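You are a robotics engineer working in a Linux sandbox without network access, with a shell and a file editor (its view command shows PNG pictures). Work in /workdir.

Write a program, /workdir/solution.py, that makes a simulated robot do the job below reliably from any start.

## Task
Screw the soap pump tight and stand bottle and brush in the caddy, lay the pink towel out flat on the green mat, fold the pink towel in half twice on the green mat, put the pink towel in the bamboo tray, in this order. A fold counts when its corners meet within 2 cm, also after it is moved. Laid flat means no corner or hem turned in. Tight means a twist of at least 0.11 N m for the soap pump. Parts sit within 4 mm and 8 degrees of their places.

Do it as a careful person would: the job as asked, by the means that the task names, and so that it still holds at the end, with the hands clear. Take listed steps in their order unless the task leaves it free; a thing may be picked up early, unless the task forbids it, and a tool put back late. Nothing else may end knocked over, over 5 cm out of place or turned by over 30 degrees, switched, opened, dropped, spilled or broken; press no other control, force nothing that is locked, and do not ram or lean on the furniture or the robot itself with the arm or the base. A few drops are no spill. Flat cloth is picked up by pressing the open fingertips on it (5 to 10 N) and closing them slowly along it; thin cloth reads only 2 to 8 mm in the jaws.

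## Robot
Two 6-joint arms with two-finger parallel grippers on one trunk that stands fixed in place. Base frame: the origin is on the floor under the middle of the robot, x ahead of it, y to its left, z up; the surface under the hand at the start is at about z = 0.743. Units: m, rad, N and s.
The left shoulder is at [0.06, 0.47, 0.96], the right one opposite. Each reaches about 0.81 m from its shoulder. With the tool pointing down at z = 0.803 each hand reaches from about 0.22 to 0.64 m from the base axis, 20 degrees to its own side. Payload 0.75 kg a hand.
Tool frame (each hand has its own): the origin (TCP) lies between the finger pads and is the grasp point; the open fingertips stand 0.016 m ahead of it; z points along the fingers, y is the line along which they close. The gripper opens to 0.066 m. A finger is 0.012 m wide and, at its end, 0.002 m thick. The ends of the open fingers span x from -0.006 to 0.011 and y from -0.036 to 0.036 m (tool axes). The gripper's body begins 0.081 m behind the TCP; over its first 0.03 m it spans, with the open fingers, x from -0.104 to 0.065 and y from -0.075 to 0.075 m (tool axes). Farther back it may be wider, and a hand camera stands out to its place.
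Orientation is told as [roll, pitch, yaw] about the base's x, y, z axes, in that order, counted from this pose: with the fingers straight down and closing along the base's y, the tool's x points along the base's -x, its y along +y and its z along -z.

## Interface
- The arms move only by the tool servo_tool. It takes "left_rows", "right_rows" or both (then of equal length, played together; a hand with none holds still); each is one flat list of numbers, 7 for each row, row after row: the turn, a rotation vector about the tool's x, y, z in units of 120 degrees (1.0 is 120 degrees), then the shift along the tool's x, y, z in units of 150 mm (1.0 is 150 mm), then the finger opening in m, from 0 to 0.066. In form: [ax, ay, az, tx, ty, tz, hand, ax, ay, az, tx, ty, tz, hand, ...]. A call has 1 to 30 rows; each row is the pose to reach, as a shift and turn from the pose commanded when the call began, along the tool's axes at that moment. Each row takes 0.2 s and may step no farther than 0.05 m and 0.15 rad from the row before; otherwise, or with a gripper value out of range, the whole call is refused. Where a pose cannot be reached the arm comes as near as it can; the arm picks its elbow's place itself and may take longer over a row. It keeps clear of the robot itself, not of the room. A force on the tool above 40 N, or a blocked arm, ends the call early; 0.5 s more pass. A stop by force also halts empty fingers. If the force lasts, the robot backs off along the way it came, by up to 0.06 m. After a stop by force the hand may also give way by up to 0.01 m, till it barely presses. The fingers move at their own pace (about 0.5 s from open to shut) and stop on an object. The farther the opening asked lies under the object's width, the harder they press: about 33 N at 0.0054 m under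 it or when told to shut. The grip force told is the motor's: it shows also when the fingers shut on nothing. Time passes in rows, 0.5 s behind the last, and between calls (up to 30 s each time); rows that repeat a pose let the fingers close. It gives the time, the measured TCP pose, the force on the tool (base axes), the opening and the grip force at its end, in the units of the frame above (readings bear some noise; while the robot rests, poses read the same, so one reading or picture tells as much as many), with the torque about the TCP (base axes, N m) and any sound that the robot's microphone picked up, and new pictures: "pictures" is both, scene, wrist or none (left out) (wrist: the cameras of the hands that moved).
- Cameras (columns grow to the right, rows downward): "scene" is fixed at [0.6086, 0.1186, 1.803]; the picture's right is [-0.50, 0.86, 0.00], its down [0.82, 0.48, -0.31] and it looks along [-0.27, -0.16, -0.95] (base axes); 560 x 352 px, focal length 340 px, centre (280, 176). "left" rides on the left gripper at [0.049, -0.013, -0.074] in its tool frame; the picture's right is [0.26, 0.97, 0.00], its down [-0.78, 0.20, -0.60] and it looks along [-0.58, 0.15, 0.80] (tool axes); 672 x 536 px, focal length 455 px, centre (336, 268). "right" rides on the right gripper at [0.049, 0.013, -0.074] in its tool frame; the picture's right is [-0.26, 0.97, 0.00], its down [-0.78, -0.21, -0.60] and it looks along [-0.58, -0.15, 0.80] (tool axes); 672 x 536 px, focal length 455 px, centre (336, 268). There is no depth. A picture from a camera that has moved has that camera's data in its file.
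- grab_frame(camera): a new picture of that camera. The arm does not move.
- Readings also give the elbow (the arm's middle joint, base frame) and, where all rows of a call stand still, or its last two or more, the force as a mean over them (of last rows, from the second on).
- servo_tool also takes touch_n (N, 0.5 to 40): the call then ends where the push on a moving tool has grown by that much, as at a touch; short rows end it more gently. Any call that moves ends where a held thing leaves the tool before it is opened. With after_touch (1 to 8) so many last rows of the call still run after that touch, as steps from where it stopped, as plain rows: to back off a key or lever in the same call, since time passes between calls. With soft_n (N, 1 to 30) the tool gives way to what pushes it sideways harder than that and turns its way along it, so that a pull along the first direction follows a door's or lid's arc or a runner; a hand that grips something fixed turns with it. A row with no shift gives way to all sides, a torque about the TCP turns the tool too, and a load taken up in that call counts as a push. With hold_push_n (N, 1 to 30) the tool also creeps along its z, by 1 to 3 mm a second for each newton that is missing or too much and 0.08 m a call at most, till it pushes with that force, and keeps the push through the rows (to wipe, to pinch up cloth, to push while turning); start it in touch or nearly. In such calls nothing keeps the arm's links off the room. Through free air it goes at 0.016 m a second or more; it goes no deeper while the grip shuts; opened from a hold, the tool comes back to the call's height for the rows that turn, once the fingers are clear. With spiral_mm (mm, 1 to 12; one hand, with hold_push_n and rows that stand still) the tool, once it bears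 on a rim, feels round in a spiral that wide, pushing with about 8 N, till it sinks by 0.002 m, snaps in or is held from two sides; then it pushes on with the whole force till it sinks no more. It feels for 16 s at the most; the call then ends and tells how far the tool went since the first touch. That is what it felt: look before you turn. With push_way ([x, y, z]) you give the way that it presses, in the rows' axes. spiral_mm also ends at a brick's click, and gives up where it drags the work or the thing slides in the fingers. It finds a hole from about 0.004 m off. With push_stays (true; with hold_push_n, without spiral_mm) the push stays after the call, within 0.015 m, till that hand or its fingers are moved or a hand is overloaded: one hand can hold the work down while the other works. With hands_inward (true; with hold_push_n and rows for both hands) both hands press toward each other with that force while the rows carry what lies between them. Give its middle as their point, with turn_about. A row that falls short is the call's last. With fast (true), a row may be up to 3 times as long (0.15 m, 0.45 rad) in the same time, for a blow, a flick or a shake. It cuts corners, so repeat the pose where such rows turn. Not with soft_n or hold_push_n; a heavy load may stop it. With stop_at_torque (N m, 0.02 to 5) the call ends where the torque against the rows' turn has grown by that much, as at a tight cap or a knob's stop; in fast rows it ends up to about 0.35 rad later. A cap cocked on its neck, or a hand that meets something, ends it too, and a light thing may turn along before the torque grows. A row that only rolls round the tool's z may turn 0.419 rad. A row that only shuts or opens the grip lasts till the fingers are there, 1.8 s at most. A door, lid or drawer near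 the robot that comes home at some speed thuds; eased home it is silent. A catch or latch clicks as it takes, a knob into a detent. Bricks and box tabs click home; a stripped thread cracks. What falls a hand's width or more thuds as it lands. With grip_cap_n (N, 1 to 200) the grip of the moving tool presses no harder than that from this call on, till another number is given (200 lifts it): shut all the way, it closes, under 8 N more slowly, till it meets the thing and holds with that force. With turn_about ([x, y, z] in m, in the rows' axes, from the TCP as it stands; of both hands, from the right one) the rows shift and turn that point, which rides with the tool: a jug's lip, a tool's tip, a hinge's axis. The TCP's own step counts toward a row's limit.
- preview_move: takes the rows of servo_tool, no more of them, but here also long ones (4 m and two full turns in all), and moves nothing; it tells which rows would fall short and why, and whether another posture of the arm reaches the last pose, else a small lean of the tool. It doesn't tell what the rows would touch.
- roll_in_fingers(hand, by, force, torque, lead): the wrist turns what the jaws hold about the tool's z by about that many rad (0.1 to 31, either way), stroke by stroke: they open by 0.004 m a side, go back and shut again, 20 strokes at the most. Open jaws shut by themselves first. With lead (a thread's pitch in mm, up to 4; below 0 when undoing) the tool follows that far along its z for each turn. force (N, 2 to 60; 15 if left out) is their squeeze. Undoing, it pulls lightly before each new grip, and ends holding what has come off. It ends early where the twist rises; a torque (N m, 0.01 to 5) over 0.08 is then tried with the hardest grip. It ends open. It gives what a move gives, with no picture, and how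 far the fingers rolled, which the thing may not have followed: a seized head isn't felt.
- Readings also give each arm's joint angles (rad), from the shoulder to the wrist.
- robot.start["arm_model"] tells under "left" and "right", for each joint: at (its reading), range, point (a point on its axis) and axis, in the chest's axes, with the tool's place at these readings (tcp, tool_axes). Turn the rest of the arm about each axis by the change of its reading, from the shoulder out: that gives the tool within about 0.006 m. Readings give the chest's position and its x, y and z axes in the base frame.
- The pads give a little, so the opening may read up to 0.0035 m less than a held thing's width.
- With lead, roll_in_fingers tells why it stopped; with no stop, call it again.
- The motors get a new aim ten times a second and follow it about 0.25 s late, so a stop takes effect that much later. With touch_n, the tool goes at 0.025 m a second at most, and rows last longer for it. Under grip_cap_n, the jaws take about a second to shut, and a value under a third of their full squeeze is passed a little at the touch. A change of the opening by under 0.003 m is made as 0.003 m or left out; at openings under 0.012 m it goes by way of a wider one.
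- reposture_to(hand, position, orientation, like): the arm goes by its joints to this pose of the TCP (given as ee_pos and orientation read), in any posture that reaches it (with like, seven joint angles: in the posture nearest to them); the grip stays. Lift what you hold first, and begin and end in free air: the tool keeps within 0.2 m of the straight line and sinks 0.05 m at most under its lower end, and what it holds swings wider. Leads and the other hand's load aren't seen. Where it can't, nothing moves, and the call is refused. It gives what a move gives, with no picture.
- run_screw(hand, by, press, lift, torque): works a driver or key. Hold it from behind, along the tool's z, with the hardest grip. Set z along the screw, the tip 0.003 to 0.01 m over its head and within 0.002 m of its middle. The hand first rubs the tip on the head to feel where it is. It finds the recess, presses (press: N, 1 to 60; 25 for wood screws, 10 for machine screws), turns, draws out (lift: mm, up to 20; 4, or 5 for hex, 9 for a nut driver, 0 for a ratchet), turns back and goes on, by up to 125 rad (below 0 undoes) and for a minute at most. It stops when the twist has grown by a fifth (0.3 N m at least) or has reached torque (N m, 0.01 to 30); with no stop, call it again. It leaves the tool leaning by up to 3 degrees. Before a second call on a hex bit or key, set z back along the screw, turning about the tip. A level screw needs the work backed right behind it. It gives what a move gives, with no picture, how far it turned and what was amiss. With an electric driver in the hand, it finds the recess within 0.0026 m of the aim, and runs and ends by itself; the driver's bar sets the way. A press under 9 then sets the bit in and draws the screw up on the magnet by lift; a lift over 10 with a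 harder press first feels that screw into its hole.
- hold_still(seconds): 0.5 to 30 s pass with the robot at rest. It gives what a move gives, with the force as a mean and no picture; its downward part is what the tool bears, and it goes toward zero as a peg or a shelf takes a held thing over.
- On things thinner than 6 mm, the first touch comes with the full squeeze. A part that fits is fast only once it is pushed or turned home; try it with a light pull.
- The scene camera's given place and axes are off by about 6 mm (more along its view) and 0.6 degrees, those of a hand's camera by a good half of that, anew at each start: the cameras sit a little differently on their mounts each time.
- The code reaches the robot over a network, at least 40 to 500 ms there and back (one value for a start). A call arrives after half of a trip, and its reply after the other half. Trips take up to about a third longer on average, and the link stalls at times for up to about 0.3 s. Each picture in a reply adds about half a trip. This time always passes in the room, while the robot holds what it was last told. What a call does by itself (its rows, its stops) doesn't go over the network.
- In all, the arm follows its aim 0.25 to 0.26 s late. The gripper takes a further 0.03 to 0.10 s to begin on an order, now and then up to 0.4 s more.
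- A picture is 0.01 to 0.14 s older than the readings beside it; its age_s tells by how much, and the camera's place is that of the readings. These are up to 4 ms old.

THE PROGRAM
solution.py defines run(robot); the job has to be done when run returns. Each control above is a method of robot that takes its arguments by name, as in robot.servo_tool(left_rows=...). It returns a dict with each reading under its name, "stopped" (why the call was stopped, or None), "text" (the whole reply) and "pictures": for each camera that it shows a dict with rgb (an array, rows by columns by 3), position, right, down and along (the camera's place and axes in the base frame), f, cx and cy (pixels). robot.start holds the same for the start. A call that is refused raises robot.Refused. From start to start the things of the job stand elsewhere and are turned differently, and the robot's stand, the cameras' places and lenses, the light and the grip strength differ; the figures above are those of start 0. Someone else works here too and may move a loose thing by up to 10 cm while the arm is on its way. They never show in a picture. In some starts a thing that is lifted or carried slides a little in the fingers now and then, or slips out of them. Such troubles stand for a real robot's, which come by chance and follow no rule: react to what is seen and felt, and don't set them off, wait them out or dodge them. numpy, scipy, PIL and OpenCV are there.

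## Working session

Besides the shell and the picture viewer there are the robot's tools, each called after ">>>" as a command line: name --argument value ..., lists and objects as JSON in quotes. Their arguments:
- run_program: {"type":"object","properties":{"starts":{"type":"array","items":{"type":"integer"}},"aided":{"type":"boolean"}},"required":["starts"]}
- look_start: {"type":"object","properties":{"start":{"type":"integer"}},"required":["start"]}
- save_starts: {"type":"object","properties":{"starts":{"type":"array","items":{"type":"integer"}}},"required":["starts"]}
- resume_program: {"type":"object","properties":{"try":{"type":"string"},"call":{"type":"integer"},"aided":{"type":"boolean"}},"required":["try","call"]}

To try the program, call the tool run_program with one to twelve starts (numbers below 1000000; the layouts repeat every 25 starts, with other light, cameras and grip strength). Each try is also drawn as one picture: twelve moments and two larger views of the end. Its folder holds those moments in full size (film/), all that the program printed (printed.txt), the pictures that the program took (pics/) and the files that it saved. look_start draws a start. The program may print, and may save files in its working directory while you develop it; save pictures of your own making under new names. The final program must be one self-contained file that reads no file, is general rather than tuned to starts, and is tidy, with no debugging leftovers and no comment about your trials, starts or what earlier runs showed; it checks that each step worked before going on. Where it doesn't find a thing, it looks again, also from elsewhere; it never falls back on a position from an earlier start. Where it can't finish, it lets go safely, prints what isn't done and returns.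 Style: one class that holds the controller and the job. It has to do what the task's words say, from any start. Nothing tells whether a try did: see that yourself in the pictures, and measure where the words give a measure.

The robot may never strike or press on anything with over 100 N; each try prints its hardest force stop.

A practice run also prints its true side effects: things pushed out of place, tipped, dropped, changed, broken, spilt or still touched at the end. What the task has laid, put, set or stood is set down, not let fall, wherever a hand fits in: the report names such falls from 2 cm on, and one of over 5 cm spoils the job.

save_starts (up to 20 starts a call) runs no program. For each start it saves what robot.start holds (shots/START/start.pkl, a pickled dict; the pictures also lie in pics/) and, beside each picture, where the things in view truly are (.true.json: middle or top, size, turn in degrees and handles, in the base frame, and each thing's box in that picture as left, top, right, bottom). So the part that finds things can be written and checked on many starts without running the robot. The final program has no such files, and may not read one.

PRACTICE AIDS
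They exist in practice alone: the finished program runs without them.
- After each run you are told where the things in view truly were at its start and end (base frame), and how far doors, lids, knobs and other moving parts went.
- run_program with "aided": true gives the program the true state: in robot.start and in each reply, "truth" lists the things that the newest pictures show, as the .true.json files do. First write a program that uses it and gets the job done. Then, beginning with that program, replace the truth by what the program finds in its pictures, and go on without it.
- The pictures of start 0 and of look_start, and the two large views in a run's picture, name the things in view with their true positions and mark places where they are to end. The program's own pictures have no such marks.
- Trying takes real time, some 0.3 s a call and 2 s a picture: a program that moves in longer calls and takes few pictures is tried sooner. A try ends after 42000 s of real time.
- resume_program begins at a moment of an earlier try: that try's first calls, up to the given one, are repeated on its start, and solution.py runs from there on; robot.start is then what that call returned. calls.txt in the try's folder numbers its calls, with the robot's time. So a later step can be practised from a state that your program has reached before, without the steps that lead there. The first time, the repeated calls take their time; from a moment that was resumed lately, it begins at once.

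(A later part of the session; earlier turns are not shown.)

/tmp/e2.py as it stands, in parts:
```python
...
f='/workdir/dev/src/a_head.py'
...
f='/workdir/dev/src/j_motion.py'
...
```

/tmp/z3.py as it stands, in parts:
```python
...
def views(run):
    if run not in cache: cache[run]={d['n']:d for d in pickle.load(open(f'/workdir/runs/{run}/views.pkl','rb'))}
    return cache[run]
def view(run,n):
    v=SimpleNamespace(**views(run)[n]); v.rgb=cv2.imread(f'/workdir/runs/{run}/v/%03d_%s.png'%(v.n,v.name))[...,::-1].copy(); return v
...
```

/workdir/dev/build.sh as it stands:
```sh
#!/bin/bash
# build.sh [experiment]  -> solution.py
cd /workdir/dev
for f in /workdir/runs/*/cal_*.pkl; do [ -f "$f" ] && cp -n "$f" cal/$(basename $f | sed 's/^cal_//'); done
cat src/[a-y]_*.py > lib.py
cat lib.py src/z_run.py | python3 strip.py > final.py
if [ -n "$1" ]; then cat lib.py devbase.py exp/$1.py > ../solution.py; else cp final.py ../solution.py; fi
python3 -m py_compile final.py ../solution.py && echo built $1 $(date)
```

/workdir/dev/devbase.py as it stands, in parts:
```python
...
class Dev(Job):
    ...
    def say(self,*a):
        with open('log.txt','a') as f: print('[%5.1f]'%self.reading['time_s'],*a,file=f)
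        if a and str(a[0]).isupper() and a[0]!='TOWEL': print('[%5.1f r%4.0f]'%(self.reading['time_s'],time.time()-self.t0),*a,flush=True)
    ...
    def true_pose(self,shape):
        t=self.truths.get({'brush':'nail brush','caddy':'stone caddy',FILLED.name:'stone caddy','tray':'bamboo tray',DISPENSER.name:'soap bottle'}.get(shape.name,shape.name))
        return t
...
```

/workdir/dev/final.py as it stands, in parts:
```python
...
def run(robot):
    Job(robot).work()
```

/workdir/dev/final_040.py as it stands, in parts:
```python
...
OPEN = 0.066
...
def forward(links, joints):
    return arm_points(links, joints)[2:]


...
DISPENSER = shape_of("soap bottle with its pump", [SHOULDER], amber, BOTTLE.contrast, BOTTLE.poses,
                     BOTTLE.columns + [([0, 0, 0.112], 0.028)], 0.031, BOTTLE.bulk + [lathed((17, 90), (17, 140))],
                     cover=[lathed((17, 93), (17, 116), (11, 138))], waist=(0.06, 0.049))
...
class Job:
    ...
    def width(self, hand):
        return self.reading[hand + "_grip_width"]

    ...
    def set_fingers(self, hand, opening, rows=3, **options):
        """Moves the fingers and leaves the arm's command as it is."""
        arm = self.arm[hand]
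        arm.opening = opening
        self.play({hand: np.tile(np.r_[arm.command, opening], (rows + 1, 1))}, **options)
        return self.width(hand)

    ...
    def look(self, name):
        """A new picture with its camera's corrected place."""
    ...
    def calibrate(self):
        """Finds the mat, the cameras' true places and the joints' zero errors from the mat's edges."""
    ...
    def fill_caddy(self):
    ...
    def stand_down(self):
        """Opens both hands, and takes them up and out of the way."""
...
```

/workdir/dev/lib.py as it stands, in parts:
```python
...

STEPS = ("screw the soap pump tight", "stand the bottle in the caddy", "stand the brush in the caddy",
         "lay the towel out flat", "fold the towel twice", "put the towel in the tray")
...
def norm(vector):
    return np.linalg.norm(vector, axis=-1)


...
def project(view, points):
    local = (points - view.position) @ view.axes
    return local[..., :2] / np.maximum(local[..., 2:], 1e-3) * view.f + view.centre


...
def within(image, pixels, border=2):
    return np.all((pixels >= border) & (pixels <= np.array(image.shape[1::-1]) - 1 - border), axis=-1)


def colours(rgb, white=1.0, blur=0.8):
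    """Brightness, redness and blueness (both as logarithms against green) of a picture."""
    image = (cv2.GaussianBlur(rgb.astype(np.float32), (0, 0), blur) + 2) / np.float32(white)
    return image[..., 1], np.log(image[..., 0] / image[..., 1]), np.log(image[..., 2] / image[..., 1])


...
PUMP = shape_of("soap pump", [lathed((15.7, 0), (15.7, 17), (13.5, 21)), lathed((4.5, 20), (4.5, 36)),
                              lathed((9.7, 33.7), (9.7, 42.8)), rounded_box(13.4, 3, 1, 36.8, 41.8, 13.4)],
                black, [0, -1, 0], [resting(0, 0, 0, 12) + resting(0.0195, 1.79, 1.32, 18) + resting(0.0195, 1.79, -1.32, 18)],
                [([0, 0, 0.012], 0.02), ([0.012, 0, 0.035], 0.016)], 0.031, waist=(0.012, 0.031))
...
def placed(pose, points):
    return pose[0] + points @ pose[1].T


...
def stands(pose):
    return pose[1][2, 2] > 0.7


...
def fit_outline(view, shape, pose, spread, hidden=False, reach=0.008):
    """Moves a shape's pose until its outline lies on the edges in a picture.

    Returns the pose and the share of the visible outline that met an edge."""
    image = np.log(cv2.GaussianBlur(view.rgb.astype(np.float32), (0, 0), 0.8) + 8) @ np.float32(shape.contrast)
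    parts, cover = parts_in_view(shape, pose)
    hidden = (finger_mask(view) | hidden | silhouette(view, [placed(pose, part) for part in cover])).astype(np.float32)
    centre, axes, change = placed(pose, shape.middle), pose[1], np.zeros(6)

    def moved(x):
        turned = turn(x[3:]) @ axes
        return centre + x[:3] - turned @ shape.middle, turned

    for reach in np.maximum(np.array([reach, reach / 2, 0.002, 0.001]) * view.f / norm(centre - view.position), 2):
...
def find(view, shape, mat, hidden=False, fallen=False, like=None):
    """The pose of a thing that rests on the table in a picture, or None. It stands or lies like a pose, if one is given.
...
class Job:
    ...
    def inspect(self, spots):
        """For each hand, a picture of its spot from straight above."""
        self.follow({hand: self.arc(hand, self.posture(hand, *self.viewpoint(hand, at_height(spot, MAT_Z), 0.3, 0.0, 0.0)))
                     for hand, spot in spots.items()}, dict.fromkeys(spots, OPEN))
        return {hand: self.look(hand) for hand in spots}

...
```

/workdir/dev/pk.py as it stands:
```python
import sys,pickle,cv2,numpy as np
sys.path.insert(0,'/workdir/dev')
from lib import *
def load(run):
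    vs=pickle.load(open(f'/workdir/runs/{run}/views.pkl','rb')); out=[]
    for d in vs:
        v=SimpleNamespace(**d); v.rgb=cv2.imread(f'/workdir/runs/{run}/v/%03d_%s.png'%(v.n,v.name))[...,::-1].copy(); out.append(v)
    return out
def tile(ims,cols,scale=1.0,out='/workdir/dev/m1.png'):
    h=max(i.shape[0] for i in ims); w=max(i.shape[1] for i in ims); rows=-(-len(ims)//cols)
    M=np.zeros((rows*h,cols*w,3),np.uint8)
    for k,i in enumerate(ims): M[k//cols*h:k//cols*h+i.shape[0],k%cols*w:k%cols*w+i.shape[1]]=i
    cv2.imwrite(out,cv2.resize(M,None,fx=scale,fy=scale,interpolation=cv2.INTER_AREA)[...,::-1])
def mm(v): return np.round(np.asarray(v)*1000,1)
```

```bash
cd /workdir/dev && cat > /tmp/r42.py <<'EOF'
import sys,glob,inspect; sys.path.insert(0,'/workdir/dev')
from pk import *
import lib
from multiprocessing import Pool
src=inspect.getsource(lib.fit_outline).replace("    parts, cover = parts_in_view","    if shape.masks is black and K[0]:\n        image += K[0]*np.minimum(colours(view.rgb, view.white)[1]+K[1], 0)\n    parts, cover = parts_in_view")
lib.K=[0,0]; exec(src,vars(lib))
def one(run):
    out=[]
    try: vs=pickle.load(open(run+'/views.pkl','rb'))
    except Exception: return out
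    for d in vs:
        T={t['name']:t for t in d['truth'] or []}; t=T.get('soap pump')
        if d['name']!='left' or not t or d.get('white') is None or d['mat'] is None or t['centre'][2]>.768 or t['centre'][1]>.24 or d['opening']<.04: continue
        v=SimpleNamespace(**d); v.rgb=cv2.imread(run+'/v/%03d_left.png'%v.n)[...,::-1].copy()
        dist=norm(v.position-t['centre'])
        if dist<.13 or not within(v.rgb,project(v,np.array(t['centre'])),60): continue
        row=[run[-12:],v.n,round(dist,2),t['tilt']]
        for K in([0,0],[1,.05],[2,.08]):
            lib.K[:]=K; lib.find.fits=[]; lib.find(v,PUMP,v.mat)
            _,p,q=max(lib.find.fits,key=lambda f:f[0]+2*f[2],default=(0,None,0))
            row.append((0,0,99.) if p is None else (round(float(q),2),int(stands(p)==(t['tilt']<45)),float(mm(norm((placed(p,np.array([.0055,0,.0215]))-t['centre'])[:2])))))
        out.append(row)
    return out
with Pool(2) as P: R=sum(P.map(one,sorted(glob.glob('/workdir/runs/027_*')+glob.glob('/workdir/runs/028_*')+glob.glob('/workdir/runs/038_start760')+glob.glob('/workdir/runs/038_start805'))),[])
A=np.array([r[4:] for r in R]); print(len(R))
for k in range(3): ok=(A[:,k,0]>.6)&(A[:,k,1]==1)&(A[:,k,2]<8); print(k,'ok',ok.sum(),'wrong',((A[:,k,0]>.6)&~ok).sum(),'q pct',np.percentile(A[ok,k,0],[5,25,50]),'err',np.percentile(A[ok,k,2],[50,90]))
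for r in R:
    if min(x[0] for x in r[4:])<.8 or not all(x[1] for x in r[4:]): print(r)
EOF
time python3 /tmp/r42.py
```

```text
215
0 ok 127 wrong 32 q pct [0.86  0.945 0.99 ] err [3.8  6.44]
1 ok 127 wrong 38 q pct [0.873 0.97  0.99 ] err [3.8  6.44]
2 ok 126 wrong 44 q pct [0.88 0.98 0.99] err [3.75 6.35]
['027_start213', 54, np.float64(0.39), 0, (0, 0, 99.0), (0, 0, 99.0), (0, 0, 99.0)]
['027_start220', 54, np.float64(0.4), 0, (0, 0, 99.0), (0, 0, 99.0), (0, 0, 99.0)]
['028_start313', 44, np.float64(0.37), 90, (0, 0, 99.0), (0, 0, 99.0), (0, 0, 99.0)]
['028_start313', 45, np.float64(0.19), 90, (0.52, 1, 16.4), (0.57, 1, 16.4), (0.54, 1, 16.6)]
['028_start313', 46, np.float64(0.3), 90, (0.57, 0, 198.1), (0.57, 0, 198.1), (0.57, 0, 198.1)]
['028_start313', 47, np.float64(0.19), 90, (0.53, 0, 208.7), (0.53, 0, 208.7), (0.53, 0, 208.7)]
['028_start313', 48, np.float64(0.31), 90, (0.6, 0, 194.8), (0.6, 0, 194.8), (0.6, 0, 194.8)]
['028_start313', 49, np.float64(0.19), 90, (0.56, 0, 210.2), (0.56, 0, 210.2), (0.56, 0, 210.2)]
['028_start313', 50, np.float64(0.3), 90, (0.64, 0, 196.5), (0.64, 0, 196.5), (0.64, 0, 196.5)]
['028_start313', 51, np.float64(0.19), 90, (0.59, 0, 209.6), (0.59, 0, 209.6), (0.59, 0, 209.6)]
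['028_start313', 52, np.float64(0.3), 90, (0.61, 0, 195.0), (0.61, 0, 195.0), (0.61, 0, 195.0)]
['028_start313', 53, np.float64(0.19), 90, (0.58, 0, 209.5), (0.58, 0, 209.5), (0.58, 0, 209.5)]
['028_start313', 54, np.float64(0.3), 90, (0.57, 0, 197.4), (0.57, 0, 197.4), (0.57, 0, 197.4)]
['028_start313', 57, np.float64(0.3), 90, (0.65, 0, 198.3), (0.65, 0, 198.3), (0.65, 0, 198.3)]
['028_start313', 58, np.float64(0.19), 90, (0.6, 0, 210.4), (0.6, 0, 210.4), (0.6, 0, 210.4)]
['028_start313', 59, np.float64(0.3), 90, (0.53, 0, 196.5), (0.53, 0, 196.5), (0.53, 0, 196.5)]
['028_start313', 60, np.float64(0.19), 90, (0.56, 0, 210.2), (0.56, 0, 210.2), (0.56, 0, 210.2)]
['028_start313', 61, np.float64(0.3), 90, (0.72, 0, 194.8), (0.72, 0, 194.8), (0.72, 0, 194.8)]
['028_start313', 62, np.float64(0.19), 90, (0.58, 0, 207.9), (0.58, 0, 207.9), (0.58, 0, 207.9)]
['028_start313', 63, np.float64(0.3), 90, (0.71, 0, 193.9), (0.71, 0, 193.9), (0.71, 0, 193.9)]
['028_start313', 64, np.float64(0.19), 90, (0.57, 0, 209.7), (0.57, 0, 209.7), (0.57, 0, 209.7)]
['028_start313', 65, np.float64(0.3), 90, (0.64, 0, 194.6), (0.64, 0, 194.6), (0.64, 0, 194.6)]
['028_start313', 66, np.float64(0.19), 90, (0.58, 0, 209.4), (0.58, 0, 209.4), (0.58, 0, 209.4)]
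['028_start313', 67, np.float64(0.3), 90, (0.65, 0, 194.9), (0.65, 0, 194.9), (0.65, 0, 194.9)]
['028_start313', 70, np.float64(0.3), 90, (0.69, 0, 196.5), (0.69, 0, 196.5), (0.69, 0, 196.5)]
['028_start313', 71, np.float64(0.19), 90, (0.55, 0, 208.9), (0.55, 0, 208.9), (0.55, 0, 208.9)]
['028_start313', 72, np.float64(0.3), 90, (0.58, 0, 197.7), (0.58, 0, 197.7), (0.58, 0, 197.7)]
['028_start313', 73, np.float64(0.19), 90, (0.53, 0, 208.7), (0.53, 0, 208.7), (0.53, 0, 208.7)]
['028_start313', 74, np.float64(0.3), 90, (0.56, 0, 203.3), (0.56, 0, 203.3), (0.56, 0, 203.3)]
['028_start313', 75, np.float64(0.19), 90, (0.63, 0, 210.8), (0.63, 0, 210.8), (0.63, 0, 210.8)]
['028_start313', 76, np.float64(0.3), 90, (0.66, 0, 195.0), (0.66, 0, 195.0), (0.66, 0, 195.0)]
['028_start313', 77, np.float64(0.19), 90, (0.57, 0, 208.6), (0.57, 0, 208.6), (0.57, 0, 208.6)]
['028_start313', 78, np.float64(0.3), 90, (0.58, 0, 195.6), (0.58, 0, 195.6), (0.58, 0, 195.6)]
['028_start313', 79, np.float64(0.19), 90, (0.52, 1, 16.5), (0.55, 1, 16.5), (0.55, 1, 16.7)]
['028_start313', 80, np.float64(0.3), 90, (0.68, 0, 195.1), (0.68, 0, 195.1), (0.68, 0, 195.1)]
['028_start317', 41, np.float64(0.34), 90, (0.38, 1, 12.2), (0.45, 1, 12.8), (0.57, 1, 12.0)]
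['028_start317', 42, np.float64(0.36), 90, (0.68, 1, 11.2), (0.73, 1, 11.4), (0.68, 1, 11.5)]
['028_start317', 43, np.float64(0.19), 90, (0.47, 1, 189.2), (0.5, 1, 182.2), (0.47, 1, 189.2)]
['028_start317', 44, np.float64(0.3), 90, (0.51, 1, 12.2), (0.63, 1, 12.1), (0.64, 1, 11.9)]
['028_start317', 46, np.float64(0.29), 90, (0.61, 1, 11.5), (0.62, 1, 11.5), (0.66, 1, 11.4)]
['028_start317', 47, np.float64(0.19), 90, (0.52, 1, 180.9), (0.52, 1, 180.9), (0.52, 1, 180.9)]
['028_start317', 48, np.float64(0.29), 90, (0.5, 1, 12.0), (0.66, 1, 11.9), (0.71, 1, 11.8)]
['028_start317', 54, np.float64(0.3), 90, (0.53, 1, 8.6), (0.56, 1, 8.4), (0.56, 1, 8.3)]
['028_start317', 55, np.float64(0.33), 90, (0.51, 1, 5.2), (0.5, 1, 11.7), (0.54, 1, 11.2)]
['028_start317', 56, np.float64(0.3), 90, (0.54, 1, 12.4), (0.63, 1, 12.3), (0.65, 1, 12.2)]
['028_start317', 57, np.float64(0.3), 90, (0.57, 1, 12.7), (0.61, 1, 12.8), (0.66, 1, 12.8)]
['028_start317', 60, np.float64(0.34), 90, (0.44, 1, 14.5), (0.5, 1, 7.7), (0.52, 1, 7.7)]
['028_start317', 61, np.float64(0.3), 90, (0.54, 1, 12.6), (0.57, 1, 12.5), (0.61, 1, 12.4)]
['028_start317', 67, np.float64(0.3), 90, (0.51, 1, 8.7), (0.57, 1, 8.6), (0.59, 1, 8.5)]
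['028_start317', 68, np.float64(0.33), 90, (0.48, 1, 13.0), (0.56, 1, 10.8), (0.67, 1, 10.4)]
['028_start317', 69, np.float64(0.3), 90, (0.53, 1, 12.5), (0.54, 1, 12.4), (0.64, 1, 12.4)]
['028_start317', 70, np.float64(0.3), 90, (0.6, 1, 12.6), (0.68, 1, 12.6), (0.7, 1, 12.6)]
['028_start317', 73, np.float64(0.34), 90, (0.46, 1, 13.3), (0.49, 1, 12.1), (0.48, 1, 13.2)]
['028_start317', 74, np.float64(0.3), 90, (0.54, 1, 12.7), (0.57, 1, 12.6), (0.56, 1, 11.2)]
['028_start317', 80, np.float64(0.3), 90, (0.55, 1, 7.7), (0.54, 1, 9.0), (0.54, 1, 8.8)]
['028_start317', 81, np.float64(0.33), 90, (0.5, 1, 13.1), (0.57, 1, 13.0), (0.59, 1, 12.9)]
['028_start317', 82, np.float64(0.3), 90, (0.6, 1, 12.8), (0.63, 1, 12.8), (0.7, 1, 12.8)]
['028_start319', 23, np.float64(0.37), 95, (0.78, 1, 1.9), (0.72, 1, 2.6), (0.72, 1, 2.7)]
['028_start319', 24, np.float64(0.29), 95, (0.76, 1, 2.1), (0.82, 1, 2.0), (0.82, 1, 1.9)]
['028_start320', 57, np.float64(0.39), 0, (0, 0, 99.0), (0, 0, 99.0), (0, 0, 99.0)]
['028_start321', 42, np.float64(0.42), 90, (0.39, 0, 1.9), (0.52, 0, 2.1), (0.48, 0, 4.4)]
['028_start321', 44, np.float64(0.31), 90, (0.71, 1, 8.5), (0.74, 1, 8.5), (0.77, 1, 8.5)]
['028_start321', 45, np.float64(0.2), 90, (0.59, 1, 12.0), (0.59, 1, 12.0), (0.6, 1, 12.1)]
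['028_start321', 46, np.float64(0.31), 90, (0.7, 1, 9.9), (0.69, 1, 10.0), (0.74, 1, 10.1)]
['028_start321', 47, np.float64(0.19), 90, (0.62, 1, 12.5), (0.61, 1, 12.6), (0.59, 1, 12.7)]
['028_start321', 48, np.float64(0.31), 90, (0.71, 1, 9.4), (0.74, 1, 9.5), (0.77, 1, 9.6)]
['028_start321', 49, np.float64(0.19), 90, (0.59, 1, 12.0), (0.59, 1, 12.0), (0.6, 1, 12.2)]
['028_start321', 50, np.float64(0.31), 90, (0.74, 1, 10.1), (0.73, 1, 10.1), (0.76, 1, 10.2)]
['028_start321', 51, np.float64(0.19), 90, (0.59, 1, 12.8), (0.58, 1, 13.0), (0.62, 1, 13.3)]
['028_start321', 52, np.float64(0.32), 90, (0.73, 1, 9.2), (0.73, 1, 9.2), (0.74, 1, 9.4)]
['028_start321', 53, np.float64(0.2), 90, (0.6, 1, 12.4), (0.6, 1, 12.5), (0.58, 1, 12.7)]
['028_start321', 54, np.float64(0.32), 90, (0.7, 1, 9.3), (0.72, 1, 9.3), (0.73, 1, 9.4)]
['028_start321', 57, np.float64(0.31), 90, (0.68, 1, 8.8), (0.69, 1, 8.9), (0.76, 1, 8.9)]
['028_start321', 58, np.float64(0.2), 90, (0.59, 1, 11.5), (0.6, 1, 11.7), (0.59, 1, 11.9)]
['028_start321', 59, np.float64(0.32), 90, (0.7, 1, 9.4), (0.71, 1, 9.4), (0.74, 1, 9.6)]
['028_start321', 60, np.float64(0.2), 90, (0.6, 1, 11.9), (0.6, 1, 12.1), (0.61, 1, 12.2)]
['028_start321', 61, np.float64(0.31), 90, (0.72, 1, 8.9), (0.74, 1, 9.0), (0.74, 1, 9.2)]
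['028_start321', 62, np.float64(0.19), 90, (0.6, 1, 12.5), (0.6, 1, 12.7), (0.61, 1, 13.1)]
['028_start321', 63, np.float64(0.31), 90, (0.74, 1, 9.7), (0.74, 1, 9.8), (0.74, 1, 9.9)]
['028_start321', 64, np.float64(0.19), 90, (0.58, 1, 13.1), (0.6, 1, 13.0), (0.57, 1, 13.2)]
['028_start321', 65, np.float64(0.31), 90, (0.69, 1, 10.0), (0.74, 1, 10.1), (0.74, 1, 10.2)]
['028_start321', 67, np.float64(0.31), 90, (0.75, 1, 8.3), (0.76, 1, 8.3), (0.75, 1, 8.5)]
['028_start321', 74, np.float64(0.38), 90, (0.69, 1, 12.9), (0.69, 1, 12.9), (0.69, 1, 13.0)]
['028_start321', 78, np.float64(0.31), 90, (0.7, 1, 7.9), (0.73, 1, 7.9), (0.76, 1, 8.1)]
['028_start321', 79, np.float64(0.2), 90, (0.62, 1, 12.1), (0.62, 1, 12.3), (0.61, 1, 12.6)]
['028_start321', 80, np.float64(0.31), 90, (0.72, 1, 9.6), (0.74, 1, 9.7), (0.75, 1, 9.8)]
['028_start321', 82, np.float64(0.31), 90, (0.7, 1, 8.4), (0.71, 1, 8.4), (0.73, 1, 8.6)]
['028_start321', 89, np.float64(0.38), 90, (0.69, 1, 12.0), (0.69, 1, 12.0), (0.69, 1, 12.1)]
['038_start805', 28, np.float64(0.4), 0, (0, 0, 99.0), (0, 0, 99.0), (0, 0, 99.0)]
['038_start805', 34, np.float64(0.4), 0, (0, 0, 99.0), (0, 0, 99.0), (0, 0, 99.0)]
real	4m46.531s
user	8m22.872s
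sys	0m5.711s
```

```bash
cd /workdir/dev && cat > exp/pm5.py <<'EOF'
class P(Dev):
    def truth_line(self,*a): pass
    def state(self,n): pass
    def plan_drops(self):
        self.rng=np.random.default_rng(self.variant); kinds=['soap bottle carry','soap pump lay','soap pump stand','soap pump seat',DISPENSER.name+' seat','brush seat']
        self.todo={k for k in kinds if self.rng.random()<.5}; self.kind=None; self.say('PLAN',sorted(self.todo))
    def carry(self,*a):
        caller=sys._getframe(1).f_code.co_name; up=stands(self.things[self.cargo.name])
        self.kind=self.cargo.name+(' seat' if caller=='seat' else ' carry' if up else ' lay')
        try: return super().carry(*a)
        finally: self.kind=None
    def follow(self,paths,openings=None,free=True,**o):
        kind=self.kind if hasattr(self,'kind') else None
        if sys._getframe(1).f_code.co_name=='stand_up' and self.cargo: kind=self.cargo.name+' stand'
        if kind and kind in self.todo and 'left' in paths and len(paths['left'])>3:
            self.todo.discard(kind); path=list(paths['left']); n=len(path); r=int(self.rng.uniform(.1,.9)*n)
            self.say('DROP',kind,'%d/%d'%(r,n),mm(placed(forward(self.arm['left'].links,path[r]),self.held[0])).tolist())
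            w=self.width('left'); s=super().follow({'left':path[:r+1]},None,free,**o)
            if s: return s
            self.set_fingers('left',min(OPEN,w+.006),3); self.set_fingers('left',0.0,4)
            self.look('scene'); t=self.true_pose(self.cargo); self.say('FELL',t and [t[k] for k in('centre','tilt','yaw')],'width',mm(self.width('left')))
            return 'dropped'
        return super().follow(paths,openings,free,**o)
    def stand_in_caddy(self,shape,caddy):
        super().stand_in_caddy(shape,caddy); self.say('IN',shape.name)
def run(robot):
    j=P(robot); j.cap=2400
    try: j.calibrate(); j.plan_drops(); j.fill_caddy(); j.say('DONE')
    except TimeUp: j.say('TIMEUP')
    except RuntimeError as e: j.say('FAILED',e); j.stand_down()
EOF
./build.sh pm5
```

```text
built pm5 Sat Jan 2 00:46:20 UTC 2027
```

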